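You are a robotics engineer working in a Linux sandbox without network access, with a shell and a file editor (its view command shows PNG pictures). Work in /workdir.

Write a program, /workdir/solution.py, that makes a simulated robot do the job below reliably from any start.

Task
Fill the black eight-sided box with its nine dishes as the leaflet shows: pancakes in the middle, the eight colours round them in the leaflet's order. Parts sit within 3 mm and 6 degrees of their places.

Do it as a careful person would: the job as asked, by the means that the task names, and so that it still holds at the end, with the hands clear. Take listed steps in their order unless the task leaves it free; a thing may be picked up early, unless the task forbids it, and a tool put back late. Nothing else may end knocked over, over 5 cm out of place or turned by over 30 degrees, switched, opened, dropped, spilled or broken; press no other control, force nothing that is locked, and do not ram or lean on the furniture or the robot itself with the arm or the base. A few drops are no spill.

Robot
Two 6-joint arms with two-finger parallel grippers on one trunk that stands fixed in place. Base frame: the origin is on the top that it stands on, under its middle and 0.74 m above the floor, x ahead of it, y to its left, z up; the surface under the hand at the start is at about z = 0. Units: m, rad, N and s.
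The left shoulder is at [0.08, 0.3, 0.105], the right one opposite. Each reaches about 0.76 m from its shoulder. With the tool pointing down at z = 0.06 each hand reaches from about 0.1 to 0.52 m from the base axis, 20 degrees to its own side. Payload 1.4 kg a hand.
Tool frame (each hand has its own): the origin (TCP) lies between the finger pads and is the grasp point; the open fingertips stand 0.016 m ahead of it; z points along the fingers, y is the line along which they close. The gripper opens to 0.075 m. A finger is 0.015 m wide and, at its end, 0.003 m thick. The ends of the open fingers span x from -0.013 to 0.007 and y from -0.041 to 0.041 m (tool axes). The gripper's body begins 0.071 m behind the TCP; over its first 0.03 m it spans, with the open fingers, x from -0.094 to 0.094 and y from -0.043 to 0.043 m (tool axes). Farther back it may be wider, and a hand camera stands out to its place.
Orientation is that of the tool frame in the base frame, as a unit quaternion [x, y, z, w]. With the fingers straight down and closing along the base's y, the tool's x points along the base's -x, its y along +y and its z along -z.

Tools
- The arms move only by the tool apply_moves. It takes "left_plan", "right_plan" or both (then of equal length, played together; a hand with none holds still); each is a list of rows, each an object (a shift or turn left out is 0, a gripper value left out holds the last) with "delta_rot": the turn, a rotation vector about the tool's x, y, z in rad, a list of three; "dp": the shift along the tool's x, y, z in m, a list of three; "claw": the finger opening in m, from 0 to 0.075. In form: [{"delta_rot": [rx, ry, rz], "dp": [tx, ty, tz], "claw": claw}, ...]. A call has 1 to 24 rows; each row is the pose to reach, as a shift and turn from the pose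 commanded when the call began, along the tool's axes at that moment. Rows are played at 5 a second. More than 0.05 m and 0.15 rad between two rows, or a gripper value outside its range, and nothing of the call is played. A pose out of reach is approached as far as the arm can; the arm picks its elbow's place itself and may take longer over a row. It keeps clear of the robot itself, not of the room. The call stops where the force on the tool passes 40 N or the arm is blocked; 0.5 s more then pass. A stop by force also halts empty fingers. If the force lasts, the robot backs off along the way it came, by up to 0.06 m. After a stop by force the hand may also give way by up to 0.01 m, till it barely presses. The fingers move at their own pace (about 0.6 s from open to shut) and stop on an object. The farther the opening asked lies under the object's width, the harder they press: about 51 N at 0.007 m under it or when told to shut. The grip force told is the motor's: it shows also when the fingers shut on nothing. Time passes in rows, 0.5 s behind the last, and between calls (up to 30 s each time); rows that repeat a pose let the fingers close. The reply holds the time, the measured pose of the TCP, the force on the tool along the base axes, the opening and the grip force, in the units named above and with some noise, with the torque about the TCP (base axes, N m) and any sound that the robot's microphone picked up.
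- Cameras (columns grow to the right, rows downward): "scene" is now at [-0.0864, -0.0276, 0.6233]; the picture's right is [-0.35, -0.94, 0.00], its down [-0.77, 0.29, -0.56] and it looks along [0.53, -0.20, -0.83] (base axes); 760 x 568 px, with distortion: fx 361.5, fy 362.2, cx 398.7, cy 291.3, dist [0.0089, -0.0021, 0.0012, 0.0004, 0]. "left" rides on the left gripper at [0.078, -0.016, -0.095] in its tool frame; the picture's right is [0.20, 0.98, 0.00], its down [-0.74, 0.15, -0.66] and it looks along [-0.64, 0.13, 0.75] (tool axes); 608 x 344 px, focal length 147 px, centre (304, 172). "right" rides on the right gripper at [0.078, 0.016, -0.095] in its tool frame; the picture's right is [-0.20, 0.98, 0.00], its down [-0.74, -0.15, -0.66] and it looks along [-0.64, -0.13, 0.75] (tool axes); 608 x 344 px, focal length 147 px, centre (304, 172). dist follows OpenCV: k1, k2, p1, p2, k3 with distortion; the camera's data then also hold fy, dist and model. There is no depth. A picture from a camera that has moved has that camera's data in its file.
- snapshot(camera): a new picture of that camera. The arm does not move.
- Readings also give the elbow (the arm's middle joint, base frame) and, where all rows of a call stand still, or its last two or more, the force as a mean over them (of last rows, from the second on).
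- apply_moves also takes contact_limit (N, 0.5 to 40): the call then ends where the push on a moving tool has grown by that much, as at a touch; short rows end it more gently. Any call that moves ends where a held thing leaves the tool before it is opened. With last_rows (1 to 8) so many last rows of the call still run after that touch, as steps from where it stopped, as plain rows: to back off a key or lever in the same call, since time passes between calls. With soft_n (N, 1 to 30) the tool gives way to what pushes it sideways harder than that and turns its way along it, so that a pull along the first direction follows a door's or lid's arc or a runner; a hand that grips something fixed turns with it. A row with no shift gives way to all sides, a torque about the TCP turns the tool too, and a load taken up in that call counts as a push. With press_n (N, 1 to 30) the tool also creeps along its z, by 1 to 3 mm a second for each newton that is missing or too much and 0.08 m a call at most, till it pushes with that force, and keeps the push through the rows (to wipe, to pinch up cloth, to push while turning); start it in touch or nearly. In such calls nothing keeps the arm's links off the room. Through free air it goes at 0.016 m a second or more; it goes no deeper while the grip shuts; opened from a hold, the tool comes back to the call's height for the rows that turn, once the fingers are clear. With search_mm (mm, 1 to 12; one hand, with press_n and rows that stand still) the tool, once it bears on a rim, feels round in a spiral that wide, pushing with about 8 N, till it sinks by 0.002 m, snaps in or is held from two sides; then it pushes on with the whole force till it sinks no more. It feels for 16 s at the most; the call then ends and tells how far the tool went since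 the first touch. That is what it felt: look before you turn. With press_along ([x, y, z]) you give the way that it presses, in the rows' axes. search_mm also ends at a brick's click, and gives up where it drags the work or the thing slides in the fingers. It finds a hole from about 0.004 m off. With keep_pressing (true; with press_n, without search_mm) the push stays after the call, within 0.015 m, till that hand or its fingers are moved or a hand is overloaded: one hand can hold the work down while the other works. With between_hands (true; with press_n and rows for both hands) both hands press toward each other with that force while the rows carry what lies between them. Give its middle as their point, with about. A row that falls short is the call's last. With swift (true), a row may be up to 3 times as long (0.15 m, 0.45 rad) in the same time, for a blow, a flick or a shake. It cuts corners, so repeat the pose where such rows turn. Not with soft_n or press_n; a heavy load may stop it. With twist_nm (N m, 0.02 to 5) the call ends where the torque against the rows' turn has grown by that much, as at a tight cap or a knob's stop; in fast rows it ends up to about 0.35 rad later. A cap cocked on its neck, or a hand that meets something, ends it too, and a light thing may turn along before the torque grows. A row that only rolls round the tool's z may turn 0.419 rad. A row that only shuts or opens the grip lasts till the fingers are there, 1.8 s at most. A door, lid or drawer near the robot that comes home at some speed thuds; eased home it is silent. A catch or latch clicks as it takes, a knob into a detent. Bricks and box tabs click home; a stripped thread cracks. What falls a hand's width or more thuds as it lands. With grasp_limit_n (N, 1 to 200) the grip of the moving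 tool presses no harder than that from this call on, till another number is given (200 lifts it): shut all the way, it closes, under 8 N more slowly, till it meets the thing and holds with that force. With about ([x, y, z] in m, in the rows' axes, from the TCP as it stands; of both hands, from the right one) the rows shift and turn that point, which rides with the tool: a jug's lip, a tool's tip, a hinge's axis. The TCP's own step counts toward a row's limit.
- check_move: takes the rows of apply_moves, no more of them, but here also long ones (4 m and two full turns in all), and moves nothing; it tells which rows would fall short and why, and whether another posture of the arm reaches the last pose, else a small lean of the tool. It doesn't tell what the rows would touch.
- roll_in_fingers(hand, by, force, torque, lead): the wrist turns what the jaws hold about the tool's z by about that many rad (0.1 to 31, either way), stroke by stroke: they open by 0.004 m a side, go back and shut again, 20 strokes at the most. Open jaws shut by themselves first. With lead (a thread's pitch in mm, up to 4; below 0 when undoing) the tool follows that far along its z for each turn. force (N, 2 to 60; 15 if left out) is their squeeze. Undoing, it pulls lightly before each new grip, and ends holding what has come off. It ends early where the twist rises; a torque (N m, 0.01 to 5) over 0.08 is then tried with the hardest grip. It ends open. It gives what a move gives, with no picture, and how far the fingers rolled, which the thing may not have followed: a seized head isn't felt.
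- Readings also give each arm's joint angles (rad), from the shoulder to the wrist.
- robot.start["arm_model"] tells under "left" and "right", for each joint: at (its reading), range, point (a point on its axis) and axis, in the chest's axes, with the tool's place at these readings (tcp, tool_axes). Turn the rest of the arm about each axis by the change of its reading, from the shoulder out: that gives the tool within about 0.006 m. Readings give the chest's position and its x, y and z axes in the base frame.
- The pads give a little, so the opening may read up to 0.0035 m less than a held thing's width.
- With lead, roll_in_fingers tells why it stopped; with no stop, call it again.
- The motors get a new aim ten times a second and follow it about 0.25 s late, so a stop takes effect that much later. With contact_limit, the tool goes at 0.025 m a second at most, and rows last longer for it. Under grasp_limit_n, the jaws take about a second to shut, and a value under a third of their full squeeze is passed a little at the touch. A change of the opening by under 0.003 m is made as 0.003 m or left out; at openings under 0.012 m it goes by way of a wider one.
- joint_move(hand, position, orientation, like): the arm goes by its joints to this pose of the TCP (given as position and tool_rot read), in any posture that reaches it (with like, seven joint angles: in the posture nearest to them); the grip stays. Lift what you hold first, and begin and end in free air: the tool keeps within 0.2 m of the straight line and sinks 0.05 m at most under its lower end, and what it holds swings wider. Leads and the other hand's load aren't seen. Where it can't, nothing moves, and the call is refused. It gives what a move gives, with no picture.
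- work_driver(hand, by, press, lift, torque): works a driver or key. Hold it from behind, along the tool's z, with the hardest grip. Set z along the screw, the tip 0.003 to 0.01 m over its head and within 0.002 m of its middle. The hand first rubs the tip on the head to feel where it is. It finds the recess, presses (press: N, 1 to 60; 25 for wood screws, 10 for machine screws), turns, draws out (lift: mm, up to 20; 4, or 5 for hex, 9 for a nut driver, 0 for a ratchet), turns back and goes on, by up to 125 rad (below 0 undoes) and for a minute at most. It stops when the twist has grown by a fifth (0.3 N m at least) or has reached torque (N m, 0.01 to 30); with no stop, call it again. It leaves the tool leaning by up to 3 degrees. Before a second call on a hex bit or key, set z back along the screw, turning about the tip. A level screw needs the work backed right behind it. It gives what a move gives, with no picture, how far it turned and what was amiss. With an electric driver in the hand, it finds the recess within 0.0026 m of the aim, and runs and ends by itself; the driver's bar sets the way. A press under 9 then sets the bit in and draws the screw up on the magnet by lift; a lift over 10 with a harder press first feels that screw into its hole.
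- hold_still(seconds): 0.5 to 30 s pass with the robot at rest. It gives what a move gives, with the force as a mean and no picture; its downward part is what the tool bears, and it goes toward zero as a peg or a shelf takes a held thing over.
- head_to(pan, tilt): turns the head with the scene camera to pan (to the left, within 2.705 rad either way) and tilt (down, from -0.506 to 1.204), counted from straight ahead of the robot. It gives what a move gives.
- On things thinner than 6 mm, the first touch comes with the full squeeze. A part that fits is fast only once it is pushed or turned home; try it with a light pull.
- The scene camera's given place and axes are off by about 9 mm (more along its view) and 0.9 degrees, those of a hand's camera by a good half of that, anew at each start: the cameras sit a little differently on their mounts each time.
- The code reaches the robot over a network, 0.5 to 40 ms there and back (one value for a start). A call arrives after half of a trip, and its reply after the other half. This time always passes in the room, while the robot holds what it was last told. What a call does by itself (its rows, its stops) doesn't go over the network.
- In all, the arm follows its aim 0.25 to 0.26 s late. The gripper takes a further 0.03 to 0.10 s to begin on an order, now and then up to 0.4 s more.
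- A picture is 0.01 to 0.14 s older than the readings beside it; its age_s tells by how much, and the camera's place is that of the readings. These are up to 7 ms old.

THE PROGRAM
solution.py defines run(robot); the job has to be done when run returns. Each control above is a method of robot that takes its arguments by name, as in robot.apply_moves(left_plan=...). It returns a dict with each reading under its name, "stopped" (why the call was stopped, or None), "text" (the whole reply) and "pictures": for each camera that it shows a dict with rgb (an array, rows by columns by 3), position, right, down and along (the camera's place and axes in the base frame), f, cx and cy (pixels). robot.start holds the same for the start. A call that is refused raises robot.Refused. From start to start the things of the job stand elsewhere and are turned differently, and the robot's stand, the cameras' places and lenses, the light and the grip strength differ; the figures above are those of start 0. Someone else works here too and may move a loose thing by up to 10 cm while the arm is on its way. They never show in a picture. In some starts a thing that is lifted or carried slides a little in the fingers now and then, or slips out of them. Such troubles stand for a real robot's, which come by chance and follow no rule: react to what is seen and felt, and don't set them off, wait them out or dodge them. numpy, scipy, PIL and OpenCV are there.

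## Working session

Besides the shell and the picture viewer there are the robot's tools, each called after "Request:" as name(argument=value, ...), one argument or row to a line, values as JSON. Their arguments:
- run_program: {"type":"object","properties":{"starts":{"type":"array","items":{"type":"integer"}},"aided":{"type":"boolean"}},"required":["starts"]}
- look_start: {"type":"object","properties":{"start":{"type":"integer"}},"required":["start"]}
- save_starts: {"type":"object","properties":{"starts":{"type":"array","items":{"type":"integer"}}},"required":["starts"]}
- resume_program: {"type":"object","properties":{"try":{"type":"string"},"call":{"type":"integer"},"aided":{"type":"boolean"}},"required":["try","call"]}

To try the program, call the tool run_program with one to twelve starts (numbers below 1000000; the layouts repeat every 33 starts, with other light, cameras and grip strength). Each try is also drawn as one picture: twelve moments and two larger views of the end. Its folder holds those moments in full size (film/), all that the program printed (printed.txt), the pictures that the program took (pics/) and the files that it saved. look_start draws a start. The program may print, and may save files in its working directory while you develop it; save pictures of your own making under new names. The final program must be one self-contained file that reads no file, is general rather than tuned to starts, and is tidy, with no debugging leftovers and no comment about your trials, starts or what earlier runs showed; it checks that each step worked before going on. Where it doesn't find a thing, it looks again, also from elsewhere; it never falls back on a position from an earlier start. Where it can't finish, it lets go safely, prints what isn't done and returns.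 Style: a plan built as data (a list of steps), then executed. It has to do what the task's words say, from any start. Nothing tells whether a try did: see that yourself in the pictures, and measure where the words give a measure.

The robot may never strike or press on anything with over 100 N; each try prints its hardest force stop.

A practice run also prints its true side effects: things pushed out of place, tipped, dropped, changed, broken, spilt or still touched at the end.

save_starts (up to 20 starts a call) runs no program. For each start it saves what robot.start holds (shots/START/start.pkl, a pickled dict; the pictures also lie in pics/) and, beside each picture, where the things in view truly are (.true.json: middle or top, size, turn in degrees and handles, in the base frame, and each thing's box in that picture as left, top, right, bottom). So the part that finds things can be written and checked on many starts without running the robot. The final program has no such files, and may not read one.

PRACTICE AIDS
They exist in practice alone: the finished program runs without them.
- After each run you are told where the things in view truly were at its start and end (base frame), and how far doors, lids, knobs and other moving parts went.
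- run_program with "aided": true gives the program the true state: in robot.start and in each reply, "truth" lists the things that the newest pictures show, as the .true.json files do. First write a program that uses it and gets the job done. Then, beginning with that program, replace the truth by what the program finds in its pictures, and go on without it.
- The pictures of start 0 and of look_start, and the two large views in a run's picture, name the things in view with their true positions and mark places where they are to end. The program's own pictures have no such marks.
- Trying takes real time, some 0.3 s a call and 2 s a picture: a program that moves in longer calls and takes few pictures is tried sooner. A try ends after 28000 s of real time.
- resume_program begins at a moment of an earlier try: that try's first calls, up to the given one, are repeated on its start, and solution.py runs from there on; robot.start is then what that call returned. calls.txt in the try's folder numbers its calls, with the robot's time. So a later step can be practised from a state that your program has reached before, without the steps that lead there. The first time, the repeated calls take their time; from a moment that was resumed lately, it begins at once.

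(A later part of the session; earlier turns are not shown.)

```bash
cd /workdir && cat src/a*.py
```

```text
"""Fill the eight-sided lacquer box with its nine dishes, as the leaflet shows.

The box, the dishes and the fingers are matched to the pictures as edge models. A Kalman
filter keeps their poses together with the errors of the arms and the cameras. Each dish is held by
its top between two parallel walls and steered into its cell by the hand's camera.
"""
import itertools
from collections import namedtuple
from contextlib import suppress
from functools import lru_cache, reduce

import cv2
import numpy as np
from scipy.optimize import linear_sum_assignment
from scipy.spatial import ConvexHull, cKDTree
from scipy.spatial.transform import Rotation
from scipy.special import ndtr

# The leaflet's view from above, clockwise from the far side.
RING = ('carrot', 'cucumber', 'beef', 'egg yolk', 'red cabbage', 'radish', 'red pepper', 'black mushroom')
DISHES = RING + ('pancake',)
HANDS = ('left', 'right')

# Each food's log colour (red, green, blue) against that of its dish's rim: in shade, and in glare.
FOOD_COLOURS = {
    'carrot': ((-0.07, -0.76, -1.47), (0.10, -0.37, -0.72)),
    'cucumber': ((-0.74, -0.55, -1.03), (-0.28, -0.12, -0.53)),
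    'beef': ((-0.73, -1.17, -1.33), (-0.42, -0.78, -0.87)),
    'egg yolk': ((0.12, -0.17, -1.61), (0.21, -0.01, -0.67)),
    'red cabbage': ((-0.92, -1.41, -0.81), (-0.52, -0.93, -0.34)),
    'radish': ((-0.09, -0.18, -0.14), (0.41, 0.32, 0.38)),
    'red pepper': ((-0.10, -1.43, -1.48), (0.03, -0.90, -0.84)),
    'black mushroom': ((-1.58, -1.67, -1.63), (-0.70, -0.75, -0.67)),
    'pancake': ((-0.27, -0.43, -0.56), (0.23, 0.08, -0.03)),
}

# Sizes in m.
BOX_OUTER, BOX_INNER, BOX_HUB, BOX_TOP, BOX_FLOOR = 0.095, 0.0872, 0.0294, 0.0283, 0.0097
WEDGE_LENGTH, WEDGE_WIDTH, WEDGE_TOP = 0.0553, 0.0681, 0.0328
CUP_APOTHEM, CUP_TOP = 0.028, 0.0467
DISH_WALL, DISH_FOOT = 0.0033, 0.003
TRAY_FLOOR, TRAY_RIM, CELL_RADIUS = 0.005, 0.013, 0.0581
FINGERTIP = np.array([0.002, 0.0, 0.016])
OPEN, HOLDING, SHUT = 0.075, 0.054, 0.04
GRIP_DEPTH, CARRY_HEIGHT = 0.011, 0.061


class Trouble(Exception):
    """A step did not work."""


# ---------------------------------------------------------------- poses

def skew(v):
    return np.array([[0, -v[2], v[1]], [v[2], 0, -v[0]], [-v[1], v[0], 0]], float)


def turn(v):
    angle, K = np.linalg.norm(v) + 1e-12, skew(v)
    return np.eye(3) + np.sin(angle) / angle * K + (1 - np.cos(angle)) / angle ** 2 * K @ K


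def pose(R=np.eye(3), p=(0, 0, 0)):
    T = np.eye(4)
    T[:3, :3], T[:3, 3] = R, p
    return T


def flat(x=0.0, y=0.0, z=0.0, yaw=0.0):
    return pose(turn([0, 0, yaw]), [x, y, z])


def inv(T):
    return pose(T[:3, :3].T, -T[:3, :3].T @ T[:3, 3])


def at(T, points):
    return np.asarray(points) @ T[:3, :3].T + T[:3, 3]


def nudge(v):
    return pose(turn(v[3:]), v[:3])


def twist(T):
    return np.r_[T[:3, 3], Rotation.from_matrix(T[:3, :3]).as_rotvec()]


def adjoint(T):
    R = T[:3, :3]
    A = np.zeros((6, 6))
    A[:3, :3], A[:3, 3:], A[3:, 3:] = R, skew(T[:3, 3]) @ R, R
    return A


def raised(T, by):
    return flat(z=by) @ T


def yaw_of(T):
    return np.arctan2(T[1, 0], T[0, 0])


def lean_of(T):
    return np.arccos(np.clip(T[2, 2], -1, 1))


def slant_of(T):
    """For a pose in a camera's frame, the angle between its upright and the way to the camera."""
    return np.arccos(-T[:3, 2] @ T[:3, 3] / np.linalg.norm(T[:3, 3]))


def wrap(angle, period=2 * np.pi):
    return (angle + period / 2) % period - period / 2


def spread(shift, lean, yaw=None, height=None):
    """Six sizes of a pose error, from mm and degrees."""
    yaw, height = lean if yaw is None else yaw, shift if height is None else height
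    return np.r_[np.array([shift, shift, height]) / 1000, np.radians([lean, lean, yaw])]


# ---------------------------------------------------------------- models

class Shape:
    """Edges cut into short pieces, and convex solids that hide what lies behind them.

    An edge's gain tells how much it counts in a fit; those of gain 1 must be found for it to hold.
    The rim holds points that are all of one colour.
    """

    def __init__(self, edges, solids, outline=None, top=0.0, period=2 * np.pi, piece=0.004, rim=np.zeros((0, 3))):
        ends, gain = [], []
        for a, b, g in edges:
            points = np.linspace(a, b, max(1, round(np.linalg.norm(np.subtract(b, a)) / piece)) + 1)
            ends += list(zip(points[:-1], points[1:]))
            gain += [g] * (len(points) - 1)
        self.ends, self.gain = np.array(ends), np.array(gain, float)
        planes = [np.unique(ConvexHull(s).equations.round(7), axis=0) for s in solids]
        self.planes = np.array([np.resize(p, (max(map(len, planes)), 4)) for p in planes])
        corners = np.vstack(solids)
        self.middle = (corners.min(0) + corners.max(0)) / 2
        self.radius = np.linalg.norm(corners - self.middle, axis=1).max()
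        self.outline, self.top, self.period, self.rim = outline, top, period, rim
        self.skin = np.vstack([self.ends[:, 0], self.middle])

    def bottom(self, T):
        """The height of the lowest corner at this pose."""
        return at(T, prism(self.outline, 0, self.top))[:, 2].min()

    def hides(self, T, points):
        """Which points lie behind this shape at the pose T, all in the camera's frame."""
        middle = at(T, self.middle)
        along = points @ middle / np.linalg.norm(points, axis=1)
        near = np.nonzero(middle @ middle - along ** 2 < self.radius ** 2)[0]
        normals = self.planes[..., :3].transpose(1, 0, 2)
        start = (normals @ inv(T)[:3, 3] + self.planes[..., 3].T + 1e-4)[..., None]
        rate = normals @ (points[near] @ T[:3, :3]).T + 1e-12
        enter = np.where(rate < 0, -start / rate, 0).max(0)
        leave = np.where(rate > 0, -start / rate, 1).min(0)
        hidden = np.zeros(len(points), bool)
        hidden[near] = (enter < np.minimum(leave, 1)).any(0)
        return hidden


def octagon(apothem):
    angles = np.radians(22.5 + 45 * np.arange(8))
    return apothem / np.cos(np.pi / 8) * np.c_[np.cos(angles), np.sin(angles)]


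def wedge(inset=0.0):
    """A side dish's outline; x points to its long wall."""
    x, slope = WEDGE_LENGTH / 2 - inset, np.tan(np.pi / 8)
    wide = WEDGE_WIDTH / 2 - inset * (slope + 1 / np.cos(np.pi / 8))
    slim = wide - 2 * x * slope
    return np.array([[x, -wide], [x, wide], [-x, slim], [-x, -slim]])


def oblong(length, width):
    return np.array([[1, -1], [1, 1], [-1, 1], [-1, -1]]) * [length / 2, width / 2]


def level(outline, z):
    return np.c_[outline, np.full(len(outline), z)]


def prism(outline, low, high):
    return np.vstack([level(outline, low), level(outline, high)])


def loop(outline, z, gain):
    corners = level(outline, z)
    return [(a, b, gain) for a, b in zip(corners, np.roll(corners, -1, 0))]


def vessel(outer, inner, foot, floor, top):
    sides = zip(outer, np.roll(outer, -1, 0), np.roll(inner, -1, 0), inner)
    return [prism(np.array(side), foot, top) for side in sides] + [prism(outer, foot, floor)]


def dish_shape(outer, inner, food, top, period):
    edges = loop(outer, top, 1) + loop(inner, top, 1) + loop(outer, DISH_FOOT, 0.9) + loop(inner, food, 0)
    edges += [(a, b, 0.5) for a, b in zip(level(outer, DISH_FOOT), level(outer, top))]
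    rim = [np.linspace(a, b, round(np.linalg.norm(b - a) / 0.003), False) for a, b, _ in loop((outer + inner) / 2, top, 0)]
    return Shape(edges, vessel(outer, inner, DISH_FOOT, food, top), outer, top, period, rim=np.vstack(rim))


def box_shape():
    outer, inner, rib = octagon(BOX_OUTER), octagon(BOX_INNER), BOX_FLOOR + 0.0004
    edges = loop(outer, BOX_TOP, 1) + loop(outer, 0, 0.7) + loop(inner, BOX_TOP, 0.4) + loop(inner, BOX_FLOOR, 0.2)
    for side in (-0.00075, 0.00075):
        edges += loop(octagon(BOX_HUB + side), rib, 0.15)
        for a, b in zip(octagon(BOX_HUB), inner):
            aside = side * np.array([-a[1], a[0]]) / np.linalg.norm(a)
            edges.append((np.r_[a + aside, rib], np.r_[b + aside, rib], 0.15))
    return Shape(edges, vessel(outer, inner, 0, BOX_FLOOR, BOX_TOP), outer, BOX_TOP, np.pi / 4, 0.005)


@lru_cache(maxsize=None)
def hand_shape(width):
    """Both fingers at this opening, and the gripper's body, in the tool's frame."""
    corners = dict(tip=(7.0, 0, 16), toe=(-3.4, 0, 16), far=(-20.4, 0.8, -0.5), farther=(-51.5, 2.6, -37),
                   root=(8.2, 3.5, -60.9), nail=(7.0, 2.9, 16), knee=(7.3, 7.6, -11), heel=(7.5, 25.1, -53.1),
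                   waist=(7.4, 1.3, -11), flank=(-29.4, 1.4, -11), toe_back=(-3.4, 2, 16), flank_back=(-29.4, 3.4, -11),
                   root_back=(7.6, 25.1, -60.9), rear=(-65, 3.5, -60.9), rear_back=(-65, 12, -60.9))
    lines = ('tip toe', 'toe far', 'far farther', 'tip root', 'tip nail', 'nail knee', 'knee heel')
    parts = ('tip toe far nail knee waist flank toe_back flank_back',
             'knee waist flank flank_back farther heel root root_back rear rear_back')
    edges, solids = [], [prism(oblong(0.1, 0.15) - [0.042, 0], -0.2, -0.061)]
    for side in (1, -1):
        place = {name: (np.array(p) / 1000 + [0, width / 2, 0]) * [1, side, 1] for name, p in corners.items()}
        edges += [(place[a], place[b], 0.5 if b == 'root' else 1) for a, b in map(str.split, lines)]
        solids += [np.array([place[name] for name in part.split()]) for part in parts]
    return Shape(edges, solids, piece=0.003)


@lru_cache(maxsize=None)
def hand_skin(width):
    """Points on the backs of both fingers and under the gripper's body, in the tool's frame."""
    rise, share = np.mgrid[0:0.08:0.003, 0:1:10j].reshape(2, -1)
    thick = 0.003 + np.maximum(0.18 * rise, 0.42 * rise - 0.0065)
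    finger = np.c_[0.0075 - share * (0.011 + rise), width / 2 + thick, FINGERTIP[2] - rise]
    body = level(np.mgrid[-0.094:0.094:20j, -0.07:0.07:15j].reshape(2, -1).T, -0.071)
    return np.vstack([finger, finger * [1, -1, 1], body])


def arm_shape(joints):
    """Blocks round an arm's links, from the places of its joints."""
    cube = prism(oblong(0.085, 0.085), -0.0425, 0.0425)
    return Shape([(joints[0], joints[0] + 0.001, 0)], [np.vstack([a + cube, b + cube]) for a, b in zip(joints, joints[1:])])


BOX = box_shape()
WEDGE = dish_shape(wedge(), wedge(DISH_WALL), 0.024, WEDGE_TOP, 2 * np.pi)
CUP = dish_shape(octagon(CUP_APOTHEM), octagon(CUP_APOTHEM - DISH_WALL), 0.035, CUP_TOP, np.pi / 4)
CELLS = [flat(z=BOX_FLOOR, yaw=k * BOX.period) @ flat(CELL_RADIUS) for k in range(8)]
SHAPES = {'box': BOX, 'pancake': CUP, **dict.fromkeys(RING, WEDGE)}


def normals_of(outline):
    run = np.roll(outline, -1, 0) - outline
    return run @ [[0, -1], [1, 0]] / (np.linalg.norm(run, axis=1)[:, None] + 1e-12)


def outside(outline, points):
    """How far points lie outside a convex outline; below zero inside it."""
    normals = normals_of(outline)
    return (points @ normals.T - (normals * outline).sum(1)).max(-1)


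def footprint(outline, T, z=0.0):
    return at(T, level(outline, z))[:, :2]


def intrusion(points, bodies, room=0.0):
    """How deep points reach into dishes or the box's wall (shape, pose), each made wider by this room."""
    depths = [0.0]
    for shape, T in bodies:
        local = at(inv(T), points)
        local = local[(local[:, 2] < shape.top) & (np.hypot(*local[:, :2].T) < shape.radius + 0.01)]
        inside = [room - outside(shape.outline, local[:, :2]), shape.top - local[:, 2], local[:, 2] + 0.01]
        if shape is BOX:
            inside.append(room + outside(octagon(BOX_INNER), local[:, :2]))
        depths.append(np.min(inside, axis=0).max(initial=0))
    return max(depths)


def gap(a, b, shifts=np.zeros(2)):
    """The room between two convex outlines, for each shift of the first; below zero where they overlap."""
    normals = np.vstack([normals_of(a), normals_of(b)])
    first, second, moved = a @ normals.T, b @ normals.T, shifts @ normals.T
    return np.maximum(second.min(0) - first.max(0) - moved, first.min(0) - second.max(0) + moved).max(-1)
```

```bash
cd /workdir && cat src/b*.py
```

```text
# ---------------------------------------------------------------- pictures

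# What a fit's quality loses per squared standard deviation from the guess.
STRAY_COST = 0.003
# The qualities at which a fit bears out an expectation, stands on its own, and leaves no doubt.
FOUND, SURE, CLEAR = 0.46, 0.56, 0.7


class View:
    """One picture and its lens."""

    def __init__(self, picture):
        self.rgb = cv2.GaussianBlur(np.asarray(picture['rgb'], np.float32), (0, 0), 0.5)
        self.focal = np.array([picture['f'], picture.get('fy', picture['f'])])
        self.centre = np.array([picture['cx'], picture['cy']]) - 0.5
        self.dist = np.array(picture.get('dist', np.zeros(5)), float)
        axes = np.array([picture['right'], picture['down'], picture['along']]).T
        self.told = pose(Rotation.from_matrix(axes).as_matrix(), picture['position'])
        grey = self.rgb.mean(-1)
        sharp, soft = (np.hypot(*np.gradient(g)) for g in (grey, cv2.GaussianBlur(grey, (0, 0), 1.5)))
        crest = sharp >= np.minimum(cv2.dilate(sharp, np.ones((1, 3))), cv2.dilate(sharp, np.ones((3, 1))))
        crest &= soft > np.percentile(soft, 96)
        self.blur = 1.42 / np.sqrt(np.clip(np.median(sharp[crest] / soft[crest]), 1.65, 2.35) ** 2 - 1)

    def project(self, points):
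        x, y = np.moveaxis(points[..., :2] / np.maximum(points[..., 2:], 1e-3), -1, 0)
        k1, k2, p1, p2, k3 = self.dist
        r = np.minimum(x * x + y * y, 4)
        scale = 1 + r * (k1 + r * (k2 + r * k3))
        u = x * scale + 2 * p1 * x * y + p2 * (r + 2 * x * x)
        v = y * scale + 2 * p2 * x * y + p1 * (r + 2 * y * y)
        return np.stack([u, v], -1) * self.focal + self.centre

    def shows(self, points):
        uv = self.project(points)
        return ((uv > 4) & (uv < np.array(self.rgb.shape[1::-1]) - 5)).all(-1) & (points[..., 2] > 0.03)

    def visible(self, points, bodies):
        points = points[self.shows(points)]
        for shape, T in bodies:
            points = points[~shape.hides(T, points)] if len(points) else points
        return points

    def colours(self, uv):
        where = uv.reshape(len(uv), -1, 2).astype(np.float32)
        rgb = cv2.remap(self.rgb, where, None, cv2.INTER_LINEAR, borderMode=cv2.BORDER_REPLICATE)
        return rgb.reshape(uv.shape[:-1] + (3,))


class Edges:
    """The visible edge pieces of the first of some bodies (shape, pose in the camera's frame).

    A short cut across a piece is explained as blurred steps of unknown height, one for each model
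    edge that it meets. So thin rims and close neighbours do not pull an edge aside. Edges nearer
    than the picture's blur count as one.
    """
    STEP, HALF = 0.75, 6

    def __init__(self, view, bodies):
        self.view, self.pose = view, bodies[0][1]
        self.rim = view.project(view.visible(at(self.pose, bodies[0][0].rim), bodies))
        ends = np.vstack([at(T, shape.ends) for shape, T in bodies])
        gain = np.zeros(len(ends))
        gain[:len(bodies[0][0].gain)] = bodies[0][0].gain
        points = ends.mean(1)
        uv = view.project(points)
        own = uv[gain > 0]
        keep = np.nonzero(view.shows(points) & ((uv > own.min(0) - 9) & (uv < own.max(0) + 9)).all(1))[0]
        for shape, T in bodies:
            keep = keep[~shape.hides(T, points[keep])]
        uv, gain = view.project(ends[keep]), gain[keep]
        middle, run = uv.mean(1), uv[:, 1] - uv[:, 0]
        size = np.linalg.norm(run, axis=1) + 1e-9
        tangent = run / size[:, None]
        used = (gain > 0) & (size > 0.7)
        self.points, self.gain, self.size = points[keep][used], gain[used], size[used]
        self.length = self.size[self.gain == 1].sum()
        if used.sum() < 28:
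            self.length = 0.0
            return
        self.middle, self.normal = middle[used], tangent[used] @ [[0, 1], [-1, 0]]
        self.taps = run[used][:, None] * np.array([-0.33, 0, 0.33])[:, None]

        near = cKDTree(middle).query(self.middle, k=28)[1]
        offsets = uv[near] - self.middle[:, None, None]
        a, b = ((offsets * axis[:, None, None]).sum(-1) for axis in (tangent[used], self.normal))
        meets = a[..., 0] * a[..., 1] < 0
        where = b[..., 0] + (b[..., 1] - b[..., 0]) * a[..., 0] / np.where(meets, a[..., 0] - a[..., 1], 1)
        where = np.where(meets & (np.abs(where) < 6), where, 99)
        where[:, 1:][np.abs(where[:, 1:]) < 0.95 * view.blur] = 99
        first = np.argsort(np.abs(where), axis=1)[:, :5]
        near, where = np.take_along_axis(near, first, 1), np.take_along_axis(where, first, 1)
        slant = np.maximum(np.abs((tangent[near] * tangent[used][:, None]).sum(-1)), 0.3)
        x = (self.across()[:, None] - where[:, None]) * slant[:, None] / view.blur
        self.steps = self.window(ndtr(x))
        moving = (gain[near] > 0) & (slant > 0.9)
        self.slopes = self.window(np.exp(-x * x / 2) / (np.sqrt(2 * np.pi) * view.blur) * moving[:, None])
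        back = self.steps.transpose(0, 2, 1)
        inverse = np.linalg.inv(back @ self.steps + 0.01 * np.eye(5))
        self.heights, self.apart = inverse @ back, 1 / inverse[:, 0, 0]
        self.weight = self.gain * np.minimum(self.size / 4, 1)

    def window(self, cuts):
        """Cuts without their mean, fading towards their ends."""
        fade = np.exp(-(self.across() / 5) ** 2)[:, None]
        return (cuts - (cuts * fade).sum(-2, keepdims=True) / fade.sum()) * np.sqrt(fade)

    def across(self, extra=0):
        return self.STEP * np.arange(-self.HALF - extra, self.HALF + extra + 1)

    def cuts(self, extra=0):
        line = self.across(extra)[:, None, None] * self.normal[:, None, None]
        return self.view.colours(self.middle[:, None, None] + self.taps[:, None] + line).mean(2)

    def rates(self):
        """Pixels across each piece per shift and turn of the body, in the body's axes."""
        P, n = self.points, self.normal * self.view.focal
        push = np.c_[n, -(n * P[:, :2]).sum(1) / P[:, 2]] / P[:, 2:] @ self.pose[:3, :3]
        return np.c_[push, np.cross(at(inv(self.pose), P), push)]

    def matches(self, reach):
        """How clearly each piece shows a step of its own, from 0 to 1, when it is slid across its edge."""
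        y = np.lib.stride_tricks.sliding_window_view(self.cuts(int(reach / self.STEP)), 2 * self.HALF + 1, axis=1)
        y = self.window(y.transpose(0, 3, 1, 2).reshape(len(y), y.shape[-1], -1))
        height = self.heights @ y
        own, rest = self.apart[:, None] * height[:, 0] ** 2, ((y - self.steps @ height) ** 2).sum(1)
        own, rest = (power.reshape(len(y), -1, 3).sum(-1) for power in (own, rest))
        return own / (own + 200 + 2 * rest)

    def patchiness(self):
        """How far the rim is from being of one colour."""
        if len(self.rim) < 8:
            return 0.0
        light = np.log(self.view.colours(self.rim) + 15)
        light -= np.median(light, axis=0)
        return np.minimum(np.linalg.norm(light - 0.8 * light.mean(-1, keepdims=True), axis=-1), 0.6).mean()

    def modes(self, root, off, draws, scale=1.0):
        """Distinct steps of the pose that lay the pieces on edges, the best first.

        The pose may differ from its guess by root times a vector of about unit size, and now does by off.
        Steps are drawn at that scale, and each is moved on by pulling every piece to the clearest match near it.
        """
        A = self.rates() @ root
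        match = self.matches(min(30.0, 3 * scale * np.sqrt((A * A).sum(1).max()) + 1.6))
        pieces, places = np.arange(len(A)), np.arange(match.shape[1])
        pairs = (A[:, :, None] * A[:, None]).reshape(len(A), -1)
        z = scale * np.random.default_rng(0).standard_normal((draws, 6)) * np.linspace(0, 1, draws)[:, None] ** 0.3

        def index():
            return np.clip(np.round(z @ A.T / self.STEP).astype(int) + len(places) // 2, 0, len(places) - 1)

        for reach in (4, 2.5, 1.5) if draws > 1 else (2, 1.2):
            near = np.clip(places[:, None] + np.arange(-5, 6), 0, len(places) - 1)
            pull = match[:, near] * np.exp(-(self.STEP * (near - places[:, None]) / reach) ** 2)
            aims = self.STEP * (near[places, pull.argmax(-1)] - len(places) // 2)
            pull = pull.max(-1) * self.weight[:, None]
            for _ in range(3):
                aim, weight = aims[pieces, index()], pull[pieces, index()]
                z = np.linalg.solve((weight @ pairs).reshape(-1, 6, 6) + np.eye(6), ((weight * aim) @ A - off)[..., None])[..., 0]
        score = np.average(match[pieces, index()], 1, self.weight) - STRAY_COST * ((z + off) ** 2).sum(1)
        while score.max() > 0:
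            best = z[score.argmax()]
            yield root @ best
            score[np.abs((z - best) @ A.T).max(1) < 1.5] = 0

    def fine(self):
        """Shifts to a fraction of a pixel, and their weights."""
        y = self.window(self.cuts())
        height = self.heights @ y
        rest = y - self.steps @ height
        change = -self.slopes @ height
        change -= self.steps @ (self.heights @ change)
        power = (change * change).sum((1, 2)) + 1e-6
        shifts = np.clip((change * rest).sum((1, 2)) / power, -1.5, 1.5)
        noise = 4 + ((rest - change * shifts[:, None, None]) ** 2).sum(2).mean(1)
        return shifts, 0.25 * self.weight / (0.15 ** 2 + 2 * noise / power)

    def quality(self):
        return np.average(self.matches(0)[:, 0], weights=self.weight) - 0.5 * self.patchiness()


Fit = namedtuple('Fit', 'pose rest information quality length')


def fit(view, shape, guess, doubt, others=(), riders=(), tries=1, rounds=0):
    """Fit a shape's pose in the camera's frame within the doubt (a covariance) about the guess.

    So many of the likeliest steps from the guess are tried. Further rounds begin from other poses.
    """
    def beside(other, T):
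        a, b = at(guess, shape.middle), at(T, other.middle)
        da, db = np.linalg.norm(a), np.linalg.norm(b)
        widths = np.arcsin(np.minimum([shape.radius / da, other.radius / db], 1)).sum()
        return np.arccos(np.clip(a @ b / da / db, -1, 1)) < widths + 0.05

    def edges_at(T):
        return Edges(view, [(shape, T)] + others + [(s, T @ own) for s, own in riders])

    def refined(T):
        for stage in range(4):
            edges, off = edges_at(T), twist(inv(guess) @ T)
            if edges.length < 25:
                return Fit(T, None, None, 0.0, 0.0)
            if stage == 0:
                T = T @ nudge(next(edges.modes(root, np.linalg.solve(root, off), 1), np.zeros(6)))
                continue
            J, (shifts, weights), step = edges.rates(), edges.fine(), np.zeros(6)
            for _ in range(5):
                trusted = weights / (1 + ((shifts - J @ step) / 0.4) ** 2)
                information, pull = (J.T * trusted) @ J, J.T @ (trusted * shifts)
                step = np.linalg.solve(information + prior, pull - prior @ off)
            T = T @ nudge(step)
        information += np.diag(spread(100, 60) ** -2.0)
        quality = edges.quality() - STRAY_COST * off @ prior @ off
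        return Fit(T, np.linalg.solve(information, pull) - step, information, quality, edges.length)

    def best_near(T, scale):
        edges, off = edges_at(T), np.linalg.solve(root, twist(inv(guess) @ T))
        steps = itertools.islice(edges.modes(root, off, 200, scale), tries) if edges.length >= 25 else ()
        return best_of([refined(T @ nudge(step)) for step in steps], T)

    others, prior, root = [body for body in others if beside(*body)], np.linalg.inv(doubt), np.linalg.cholesky(doubt)
    found, random = best_near(guess, 1.0), np.random.default_rng(0)
    for _ in range(rounds):
        if found.quality < CLEAR:
            found = best_of([found, best_near(found.pose, 0.4)])
        if found.quality < CLEAR:
            other = best_near(guess @ nudge(0.65 * root @ random.standard_normal(6)), 0.5)
            found = best_of([found, other, best_near(other.pose, 0.4)])
    return found


def slackened(found):
    """A fit that counts for less, because poses near it may look as good."""
    return found._replace(information=np.linalg.inv(np.linalg.inv(found.information) + np.diag(spread(1.5, 2) ** 2)))


def best_of(fits, T=None):
    return max(fits, key=lambda found: found.quality, default=Fit(T, None, None, 0.0, 0.0))


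@lru_cache(maxsize=None)
def stencils(shape, cell):
    """Pairs of filters that answer to a dish's rim, or to the box's dark outline, by their turn."""
    size = int(shape.radius / cell) + 4
    grid, pairs = cell * np.moveaxis(np.mgrid[-size:size + 1, -size:size + 1], 0, -1), {}
    for yaw in np.arange(0, shape.period, 0.05 if shape is BOX else 0.13):
        distance = outside(footprint(shape.outline, flat(yaw=yaw)), grid) / cell
        nx, ny = np.gradient(distance)
        band = np.exp(-((distance + (0 if shape is BOX else 0.8)) / 1.5) ** 2)
        pairs[yaw] = [band * part / band.sum() for part in ((nx, ny) if shape is BOX else (nx * nx - ny * ny, 2 * nx * ny))]
    return pairs


def sightings(view, camera, shape, ground, span, most, blind=None):
    """Scores and poses at which a picture has edges like those of a shape that stands on a plane.

    The plane is given by a pose, and the picture is redrawn as from above it, so far to each side.
    Blind pixels do not count.
    """
    cell, height = (0.004, shape.top / 2) if shape is BOX else (0.002, shape.top)
    x, y = np.mgrid[-span[0]:span[0]:cell, -span[1]:span[1]:cell]
    points = at(inv(camera) @ ground, np.dstack([x, y, np.full_like(x, height)]))
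    shown = view.shows(points) & (np.linalg.norm(points, axis=-1) < 0.0032 * view.focal[0])
    if blind is not None:
        shown &= cv2.remap(blind, view.project(points).astype(np.float32), None, cv2.INTER_NEAREST) == 0
    if not shown.any():
        return []
    light = np.log(view.colours(view.project(points)) + 12)
    if shape is BOX:
        green = light[..., 1]
        features = [shown * g for g in np.gradient(5 * np.clip(green - np.percentile(green[shown], 65), -0.9, -0.3))]
    else:
        gx, gy = np.gradient(light, axis=(0, 1))
        moments = np.dstack([m.sum(-1) * shown for m in (gx * gx - gy * gy, 2 * gx * gy, gx * gx + gy * gy)])
        straight, diagonal, power = cv2.split(cv2.GaussianBlur(moments, (0, 0), 0.6))
        features = [straight / (power + 0.005), diagonal / (power + 0.005)]
    best, yaws, found = np.zeros(x.shape), np.zeros(x.shape), []
    for yaw, pair in stencils(shape, cell).items():
        score = sum(cv2.filter2D(feature, -1, stencil) for feature, stencil in zip(features, pair))
        yaws[score > best] = yaw
        best = np.maximum(best, score)
    while len(found) < most and best.max() > 0.12:
        i = np.unravel_index(best.argmax(), best.shape)
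        found.append((best[i], ground @ flat(x[i], y[i], 0, yaws[i])))
        best[np.hypot(x - x[i], y - y[i]) < 0.3 * shape.radius] = 0
    return found


def table_sightings(view, camera, shape):
    ground = flat(0.32, -0.19, 0.0 if shape is BOX else TRAY_FLOOR)
    return [T for _, T in sightings(view, camera, shape, ground, (0.3, 0.59), 16 if shape is WEDGE else 3)]


def tilted_sightings(view, camera, shape, place, bodies):
    """Poses near a place for a dish that may lie any way round and is none of these bodies, the likeliest first."""
    blind = np.zeros(view.rgb.shape[:2], np.uint8)
    for other, T in bodies:
        ends = at(T, other.ends[other.gain == 1])
        cv2.polylines(blind, view.project(ends[view.shows(ends).all(1)]).round().astype(np.int32), False, 1, 4)
    ray, found = (place - camera[:3, 3]) / np.linalg.norm(place - camera[:3, 3]), []
    for lean, ways in ((0, 1), (22, 6), (44, 10), (66, 12), (88, 12)):
        for bearing in np.linspace(0, 2 * np.pi, ways, endpoint=False):
            R = turn([0, 0, bearing]) @ turn([0, np.radians(lean), 0])
            for farther in (-0.045, -0.022, 0.0, 0.025, 0.055) if R[:, 2] @ ray < -0.5 else ():
                ground = pose(R, place + farther * ray) @ flat(z=-shape.top)
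                found += sightings(view, camera, shape, ground, (0.09, 0.09), 2, blind)
    return [T for _, T in sorted(found, key=lambda pair: -pair[0])]


def lookalikes(shape, T):
    """The poses at which a shape has nearly the same outline: a wedge is almost a triangle."""
    angles = np.radians([0, 112.5, -112.5] if shape is WEDGE else [0])
    return [T @ flat(0.0045, yaw=angle) @ flat(-0.0045) for angle in angles]


def food_misses(view, shape, T, others):
    """How unlike each dish's colours are those at this pose in the camera's frame; None if they are hidden."""
    grid = np.mgrid[-0.03:0.03:0.002, -0.03:0.03:0.002].reshape(2, -1).T
    colours = []
    for points in (level(grid[outside(shape.outline, grid) < -0.007], shape.top - 0.008), shape.rim):
        shown = view.visible(at(T, points), [(shape, T), *others])
        if len(shown) < 0.5 * len(points):
            return None
        colours.append(np.log(np.median(view.colours(view.project(shown)), axis=0) + 8))
    food, rim = colours
    misses = dict.fromkeys(DISHES, 1.0)
    for name in DISHES:
        if SHAPES[name] is shape and rim[1] - rim[0] > -0.05:
            tones = np.linspace(*FOOD_COLOURS[name], 20) - (food - rim)
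            misses[name] = np.linalg.norm(tones - 0.65 * tones.mean(1, keepdims=True), axis=1).min()
    return misses


def may_be(name, misses, margin):
    """Whether a dish's colours are like this one's, and within a margin of the likest."""
    return misses[name] < min(0.3, min(misses.values())) + margin
```

```bash
cd /workdir && cat src/c*.py
```

```text
# ---------------------------------------------------------------- what is where

class Chain:
    """An arm's joints as the robot reckons them."""
    JOINTS = [0, 1, 3, 4, 5, 6]

    def __init__(self, start, hand):
        model = start['arm_model'][hand]
        chest = pose(np.transpose(start['chest axes']), start['chest position'])
        self.zero, self.limits, points, axes = (np.array(model[k])[self.JOINTS] for k in ('at', 'range', 'point', 'axis'))
        self.points, self.axes = at(chest, points), axes @ chest[:3, :3].T / np.linalg.norm(axes, axis=1)[:, None]
        self.screws = np.c_[np.cross(self.points, self.axes), self.axes]
        self.tool = chest @ pose(Rotation.from_matrix(np.transpose(model['tool_axes'])).as_matrix(), model['tcp'])

    def forward(self, q):
        """The tool's pose, and its shift and turn per joint angle in its own axes."""
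        T, screws = np.eye(4), []
        for point, axis, screw, angle in zip(self.points, self.axes, self.screws, q - self.zero):
            screws.append(adjoint(T) @ screw)
            R = turn(axis * angle)
            T = T @ pose(R, point - R @ point)
        T = T @ self.tool
        return T, adjoint(inv(T)) @ np.transpose(screws)

    def skeleton(self, q):
        """The places of the joints from the base to the wrist, and of the tool."""
        T, places = np.eye(4), []
        for point, axis, angle in zip(self.points, self.axes, q - self.zero):
            places.append(at(T, point))
            T = T @ pose(turn(axis * angle), point - turn(axis * angle) @ point)
        return places[:4] + [at(T, self.tool[:3, 3])]

    def inverse(self, T, q):
        """The joint angles near q that give this pose, or None."""
        for _ in range(12):
            reached, J = self.forward(q)
            error = twist(inv(reached) @ T)
            if np.abs(error).max() < 1e-5:
                return q
            step = np.linalg.solve(J.T @ J + 1e-7 * np.eye(6), J.T @ error)
            q = q + step * min(1, 0.6 / np.abs(step).max())
        return None

    def polar(self, T):
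        """A place's bearing and distance from the arm's upright axis."""
        x, y = T[:2, 3] - self.points[0, :2]
        return np.arctan2(y, x), np.hypot(x, y)


class Estimate(namedtuple('Estimate', 'pose rates')):
    """A pose, and its shift and turn in its own axes per unknown of the filter."""

    def then(self, other):
        return Estimate(self.pose @ other.pose, adjoint(inv(other.pose)) @ self.rates + other.rates)

    def inverse(self):
        return Estimate(inv(self.pose), -adjoint(self.pose) @ self.rates)


class World:
    """A Kalman filter over the things' poses and the errors of the arms and the cameras.

    A thing's pose is kept in the frame of what carries it: the table, the box or a hand.
    """
    ARM_ERRORS = {'base': spread(10, 0.9), 'wrist': spread(2, 0.6), 'play': spread(0.8, 0.25),
                  'mount': spread(3.5, 0.35, height=5.5), 'offsets': np.array([10, 30, 30, 60, 40, 50]) / 1000}
    ODD = 30

    def __init__(self, start):
        names = ['scene'] + list(SHAPES) + [(hand, part) for hand in HANDS for part in self.ARM_ERRORS]
        self.rows = {name: slice(6 * i, 6 * i + 6) for i, name in enumerate(names)}
        self.cov = np.zeros((6 * len(names), 6 * len(names)))
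        self.value, self.carrier, self.misses, self.lost, self.vacated = {}, {}, {}, set(SHAPES), []
        self.chain = {hand: Chain(start, hand) for hand in HANDS}
        self.joints = {hand: self.chain[hand].zero for hand in HANDS}
        self.width = {hand: start[hand + '_width'] for hand in HANDS}
        self.mount = {hand: inv(self.chain[hand].tool) @ View(start['pictures'][hand]).told for hand in HANDS}
        self.reset('scene', View(start['pictures']['scene']).told, spread(7, 0.8, height=12))
        for hand, (part, sizes) in itertools.product(HANDS, self.ARM_ERRORS.items()):
            self.reset((hand, part), {'mount': self.mount[hand], 'offsets': np.zeros(6)}.get(part, np.eye(4)), sizes)

    def reset(self, name, value, sizes):
        self.value[name] = value
        self.cov[self.rows[name]] = self.cov[:, self.rows[name]] = 0
        self.loosen(name, sizes)

    def loosen(self, name, sizes):
        self.cov[self.rows[name], self.rows[name]] += np.diag(sizes ** 2)

    def put(self, name, carrier, T, sizes):
        self.carrier[name] = carrier
        self.lost.discard(name)
        self.reset(name, T, sizes)

    def lose(self, *names):
        """Take things as gone from where they were."""
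        for name in set(names) - self.lost:
            if self.carrier[name] in HANDS:
                self.stand(name, self.where(name), spread(30, 20))
            self.lost.add(name)

    def moved(self, hand, q):
        """Take new joint readings. The arm's play is drawn anew as far as it has gone."""
        way = np.abs(q - self.joints[hand]).max()
        self.joints[hand] = q
        if way > 0.002:
            keep, play = 0.93 * np.exp(-way / 0.4), (hand, 'play')
            self.value[play] = nudge(keep * twist(self.value[play]))
            self.cov[self.rows[play]] *= keep
            self.cov[:, self.rows[play]] *= keep
            self.loosen(play, np.sqrt(1 - keep ** 2) * self.ARM_ERRORS['play'])
            self.loosen((hand, 'offsets'), np.full(6, 0.001 * np.sqrt(way)))

    def unknown(self, name):
        T, J = self.value[name], np.eye(6)
        if name[1] == 'offsets':
            T, J = self.chain[name[0]].forward(self.joints[name[0]] + T)
        rates = np.zeros((6, len(self.cov)))
        rates[:, self.rows[name]] = J
        return Estimate(T, rates)

    def estimate(self, name):
        """Where a thing or a hand's tool is, in the table's frame."""
        if name == 'table':
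            return Estimate(np.eye(4), np.zeros((6, len(self.cov))))
        if name in HANDS:
            return reduce(Estimate.then, (self.unknown((name, part)) for part in ('base', 'offsets', 'wrist', 'play')))
        return self.estimate(self.carrier[name]).then(self.unknown(name))

    def camera(self, name):
        return self.unknown(name) if name == 'scene' else self.estimate(name).then(self.unknown((name, 'mount')))

    def seen_from(self, camera, name):
        return self.camera(camera).inverse().then(self.estimate(name))

    def where(self, name):
        return self.estimate(name).pose

    def known(self, names=SHAPES):
        return [name for name in names if name not in self.lost and self.carrier[name] not in self.lost]

    def riders(self, name):
        return [rider for rider, carrier in self.carrier.items() if carrier == name and rider not in self.lost]

    def outline(self, name):
        return footprint(SHAPES[name].outline, self.where(name), SHAPES[name].top)

    @staticmethod
    def noise(name, found):
        """The covariance of a fit: from the picture's grain, and from the model."""
        sizes = spread(0.2, 0.4, 0.2) if name in DISHES else spread(0.15, 0.12)
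        return np.linalg.inv(found.information) + np.diag(sizes ** 2)

    def upsets(self, name):
        """The covariances of what may have befallen a thing, from slight to gross."""
        if name not in SHAPES:
            return []
        if self.carrier[name] in HANDS:
            jaws = adjoint(inv(self.value[name]) @ flat(*FINGERTIP))
            slide = jaws @ np.diag(np.r_[0.004, 0, 0.005, 0, 0.16, 0] ** 2) @ jaws.T
            return [0.1 * slide, slide + np.diag(spread(0.3, 0.3) ** 2)]
        sizes = (spread(3, 0, 4, 0), spread(6, 8)) if name in DISHES else (spread(2, 0, 1, 0), spread(7, 0, 4, 0))
        return [np.diag(size ** 2) for size in sizes]

    def surprise(self, camera, name, found, upset=0.0):
        """The squared number of standard deviations by which a fit misses what is expected."""
        guess, J = self.seen_from(camera, name)
        miss = twist(inv(guess) @ found.pose) + found.rest
        return miss @ np.linalg.solve(J @ self.cov @ J.T + self.noise(name, found) + upset, miss)

    def measure(self, camera, name, found):
        """Take in a fit. Where it is far from what was expected, the thing or the arm has been upset."""
        if name in SHAPES and self.surprise(camera, name, found) > self.ODD:
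            fitting = (upset for upset in self.upsets(name) if self.surprise(camera, name, found, upset) < self.ODD)
            self.cov[self.rows[name], self.rows[name]] += next(fitting, np.diag(spread(15, 20) ** 2))
            if camera in HANDS and self.carrier[name] != camera:
                self.loosen((camera, 'play'), 2 * self.ARM_ERRORS['play'])
        before, step, noise = dict(self.value), np.zeros(len(self.cov)), self.noise(name, found)
        for _ in range(3):
            guess, J = self.seen_from(camera, name)
            gain = np.linalg.solve(J @ self.cov @ J.T + noise, J @ self.cov).T
            step = gain @ (twist(inv(guess) @ found.pose) + found.rest + J @ step)
            for key, value in before.items():
                change = step[self.rows[key]]
                self.value[key] = value + change if value.ndim == 1 else value @ nudge(change)
        keep = np.eye(len(self.cov)) - gain @ J
        self.cov = keep @ self.cov @ keep.T + gain @ noise @ gain.T

    def bodies(self, camera):
        """The shapes before a camera, each with its pose in the camera's frame."""
        back = inv(self.camera(camera).pose)
        bodies = {name: (SHAPES[name], back @ self.where(name)) for name in self.known()}
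        if camera in HANDS:
            bodies[camera] = hand_shape(round(self.width[camera], 4)), back @ self.where(camera)
        else:
            bodies.update({hand: (arm_shape(self.chain[hand].skeleton(self.joints[hand])), back) for hand in HANDS})
        return bodies

    def track(self, view, camera, name, insist=False):
        """Fit a thing, or the camera's own fingers, near where it should be. Tells if it is there."""
        others = self.bodies(camera)
        shape, guess = others.pop(name)
        riders = [(others.pop(rider)[0], self.value[rider]) for rider in self.riders(name)]
        others, J = list(others.values()), self.seen_from(camera, name).rates
        doubt = 2 * J @ self.cov @ J.T + np.diag(spread(0.5, 0.5) ** 2)
        vague = min(int(np.sqrt(np.trace(doubt[:3, :3])) / 0.006), 10)
        found = fit(view, shape, guess, doubt, others, riders, tries=2 if vague else 1, rounds=vague)
        for upset in self.upsets(name) if insist else ():
            if found.quality < CLEAR or self.carrier[name] in HANDS:
                wide = fit(view, shape, guess, doubt + upset, others, riders, tries=3, rounds=1)
                clash = name in DISHES and self.clash(shape, self.camera(camera).pose @ wide.pose, name) > 0.0018
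                if wide.quality > max(found.quality + 0.08, SURE - 0.03) and not clash:
                    found = wide
        if found.quality < np.interp(vague, [0, 1, 5], [FOUND, SURE, SURE + 0.08]):
            return False
        if name in SHAPES and not insist and self.surprise(camera, name, found) > self.ODD:
            return False
        misses = food_misses(view, shape, found.pose, others) if vague and name in DISHES else None
        if misses and not may_be(name, misses, 0.2):
            return False
        self.measure(camera, name, slackened(found) if vague and name in SHAPES else found)
        return True

    def observe(self, view, camera, wanted=(), most=4):
        """Follow the wanted things and the largest others in a picture. Tells which were seen.

        A thing that should be in plain view of a hand's camera and is not there counts as lost.
        """
        if camera in HANDS:
            self.moved(camera, self.chain[camera].inverse(view.told @ inv(self.mount[camera]), self.joints[camera]))
        bodies, size, plain = self.bodies(camera), {}, set()
        for name in self.known():
            shape, T = bodies[name]
            points = at(T, shape.ends[shape.gain == 1].mean(1))
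            share = len(view.visible(points, [body for n, body in bodies.items() if n != name])) / len(points)
            pixels = share * view.focal[0] * shape.radius / np.linalg.norm(points, axis=1).mean()
            crowded = self.carrier[name] == 'box'
            if share > (0.25 if name in DISHES else 0.1) and pixels > (13 if name in DISHES else 8):
                size[name] = pixels
            if share > (0.85 if name in DISHES else 0.6) and pixels > 22 and slant_of(T) < (0.8 if crowded else 1.1):
                plain.add(name)
        names = [n for i, n in enumerate(sorted(size, key=size.get, reverse=True)) if i < most or n in wanted]
        names.sort(key=lambda name: name not in plain)
        seen = {name for name in names if self.track(view, camera, name, name in wanted and size[name] > 13)}
        if len(seen.intersection(self.riders('box'))) >= 2:
            seen.add('box')
        for name in names if camera in HANDS else ():
            if name in plain - seen and name in self.known() and self.carrier[name] not in HANDS:
                if name not in wanted and self.track(view, camera, name, True):
                    seen.add(name)
                else:
                    self.lose(name)
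        return seen.intersection(self.known())

    def review(self, view, camera, names):
        """Lose those standing dishes whose food, over the last pictures, is more like another's."""
        bodies = self.bodies(camera)
        for name in self.known(DISHES):
            if name in names and self.carrier[name] not in HANDS and slant_of(bodies[name][1]) < 0.8:
                misses = food_misses(view, *bodies[name], [body for n, body in bodies.items() if n != name])
                if misses and min(misses.values()) < 0.3:
                    self.misses[name] = {food: (miss + self.misses[name][food]) / 2 for food, miss in misses.items()}
                if not may_be(name, self.misses[name], 0.08):
                    self.lose(name)

    def faces_right(self, view, camera, name):
        """Whether a close picture shows a dish turned as it is taken to be."""
        others = self.bodies(camera)
        shape, guess = others.pop(name)
        doubt = np.diag(spread(2, 1, 4, 1) ** 2)
        fits = [fit(view, shape, T, doubt, list(others.values()), tries=2) for T in lookalikes(shape, guess)]
        return np.argmax([found.quality for found in fits]) == 0

    def in_box(self, T):
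        return 'box' not in self.lost and outside(self.outline('box'), T[:2, 3]) < 0

    def on_tray(self, name):
        T = self.where(name)
        return self.carrier[name] == 'table' and abs(T[2, 3] - TRAY_FLOOR) < 0.002 and lean_of(T) < 0.03

    def tray_floors(self):
        """On each side of the box, the outline of the level ground on which dishes stand or have stood."""
        outlines = self.vacated + [self.outline(name) for name in self.known(DISHES) if self.on_tray(name)]
        sides = [[o for o in outlines if side * (o[0, 1] - self.where('box')[1, 3]) > 0] for side in (1, -1)]
        return [points[ConvexHull(points).vertices] for points in (np.vstack(side) for side in sides if side)]

    def stand(self, name, T, sizes):
        """Take a thing as standing level at about this pose."""
        carrier, height = ('table', 0.0) if name == 'box' else ('box', BOX_FLOOR) if self.in_box(T) else ('table', TRAY_FLOOR)
        T = inv(self.where(carrier)) @ T
        self.put(name, carrier, flat(T[0, 3], T[1, 3], height, yaw_of(T)), sizes)

    def search(self, view, camera):
        """Look for the lost things all over a picture: first the box, then the dishes."""
        if 'box' in self.lost:
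            self.search_box(view, camera)
        if self.lost and 'box' not in self.lost:
            self.search_dishes(view, camera)

    def search_box(self, view, camera):
        C, others = self.camera(camera).pose, list(self.bodies(camera).values())
        guesses = table_sightings(view, C, BOX)
        if 'box' in self.value:
            last = self.where('box')
            guesses = [last] + [flat(*T[:3, 3], yaw_of(last) + wrap(yaw_of(T) - yaw_of(last), BOX.period)) for T in guesses]
        riders = [(SHAPES[rider], self.value[rider]) for rider in self.riders('box')]
        fits = [fit(view, BOX, inv(C) @ T, np.diag(spread(7, 1, 4, 6) ** 2), others, riders, tries=2) for T in guesses]
        found = best_of(fits)
        if found.quality > SURE:
            self.stand('box', C @ found.pose, spread(30, 0.25, 20, 0.4))
            self.measure(camera, 'box', found)

    def search_dishes(self, view, camera):
        """Fit the lost dishes where they were, in the box's cells, and wherever the picture suggests one."""
        C, others, fits = self.camera(camera).pose, list(self.bodies(camera).values()), []
        for shape, cells in ((CUP, [flat(z=BOX_FLOOR)]), (WEDGE, CELLS)):
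            lost = [name for name in DISHES if name in self.lost and SHAPES[name] is shape]
            if lost:
                likely = [self.where(name) for name in lost if name in self.value] + [self.where('box') @ T for T in cells]
                guesses = [(T, spread(1.5, 0.7, 2, 1)) for T in likely]
                guesses += [(T, spread(4, 1, 5, 6)) for place in table_sightings(view, C, shape) for T in lookalikes(shape, place)]
                fits += [(shape, fit(view, shape, inv(C) @ T, np.diag(sizes ** 2), others, tries=2))
                         for T, sizes in guesses if self.clash(shape, T) < 0.012]
        claimed = []
        for shape, found in sorted(fits, key=lambda pair: -pair[1].quality):
            T = self.camera(camera).pose @ found.pose
            bettered = any(np.linalg.norm(T[:2, 3] - place) < 0.02 for place in claimed)
            if found.quality < SURE or bettered or self.clash(shape, T) > 0.0028:
                continue
            claimed.append(T[:2, 3])
            misses = self.identify(view, camera, shape, found)
            if misses and self.lost:
                name = min(self.lost, key=misses.get)
                if may_be(name, misses, 0.08):
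                    self.stand(name, T, spread(30, 2, 20, 4) if name in self.value else spread(30, 0.25, 20, 0.4))
                    self.misses[name] = misses
                    self.measure(camera, name, found)

    def search_fallen(self, view, camera, name):
        """Look round the last place of a lost dish, which may lean, lie on its side or rest on others."""
        def possible(T, depth):
            return -depth < shape.bottom(T) < 0.055 and intrusion(at(T, shape.skin), standing) < depth

        def best(guesses, **effort):
            fits = (fit(view, shape, T, np.diag(spread(5, 9, 6, 8) ** 2), others, **effort) for T in guesses)
            return best_of(found for found in fits if possible(C @ found.pose, 0.004))

        shape, C, standing = SHAPES[name], self.camera(camera).pose, self.standing()
        others, place = list(self.bodies(camera).values()), np.r_[self.where(name)[:2, 3], 0.045]
        places = [inv(C) @ T for T in tilted_sightings(view, C, shape, place, others) if possible(T, 0.015)]
        found = best((T for place in places[:20] for T in lookalikes(shape, place)), tries=2)
        if found.quality > FOUND:
            found = best_of([found, best(lookalikes(shape, found.pose), tries=3, rounds=2)])
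        misses = found.quality > SURE + 0.08 and self.identify(view, camera, shape, found)
        if misses and may_be(name, misses, 0.2):
            self.put(name, 'table', C @ found.pose, spread(30, 20))
            self.misses[name] = misses
            self.measure(camera, name, found)

    def identify(self, view, camera, shape, found):
        """How unlike each dish a fit looks; None unless it is seen whole and from its open side."""
        whole = view.shows(at(found.pose, shape.rim)).all() and found.length > 0.75 * Edges(view, [(shape, found.pose)]).length
        if whole and slant_of(found.pose) < 1.0:
            return food_misses(view, shape, found.pose, self.bodies(camera).values())
        return None

    def standing(self, but=None):
        """The shapes and poses of the box and of the dishes that are not held."""
        return [(SHAPES[n], self.where(n)) for n in self.known() if n != but and self.carrier[n] not in HANDS]

    def clash(self, shape, T, but=None):
        """How deep a dish at this pose would reach into a standing one, or into the box's wall."""
        return intrusion(at(T, shape.skin), self.standing(but))
```

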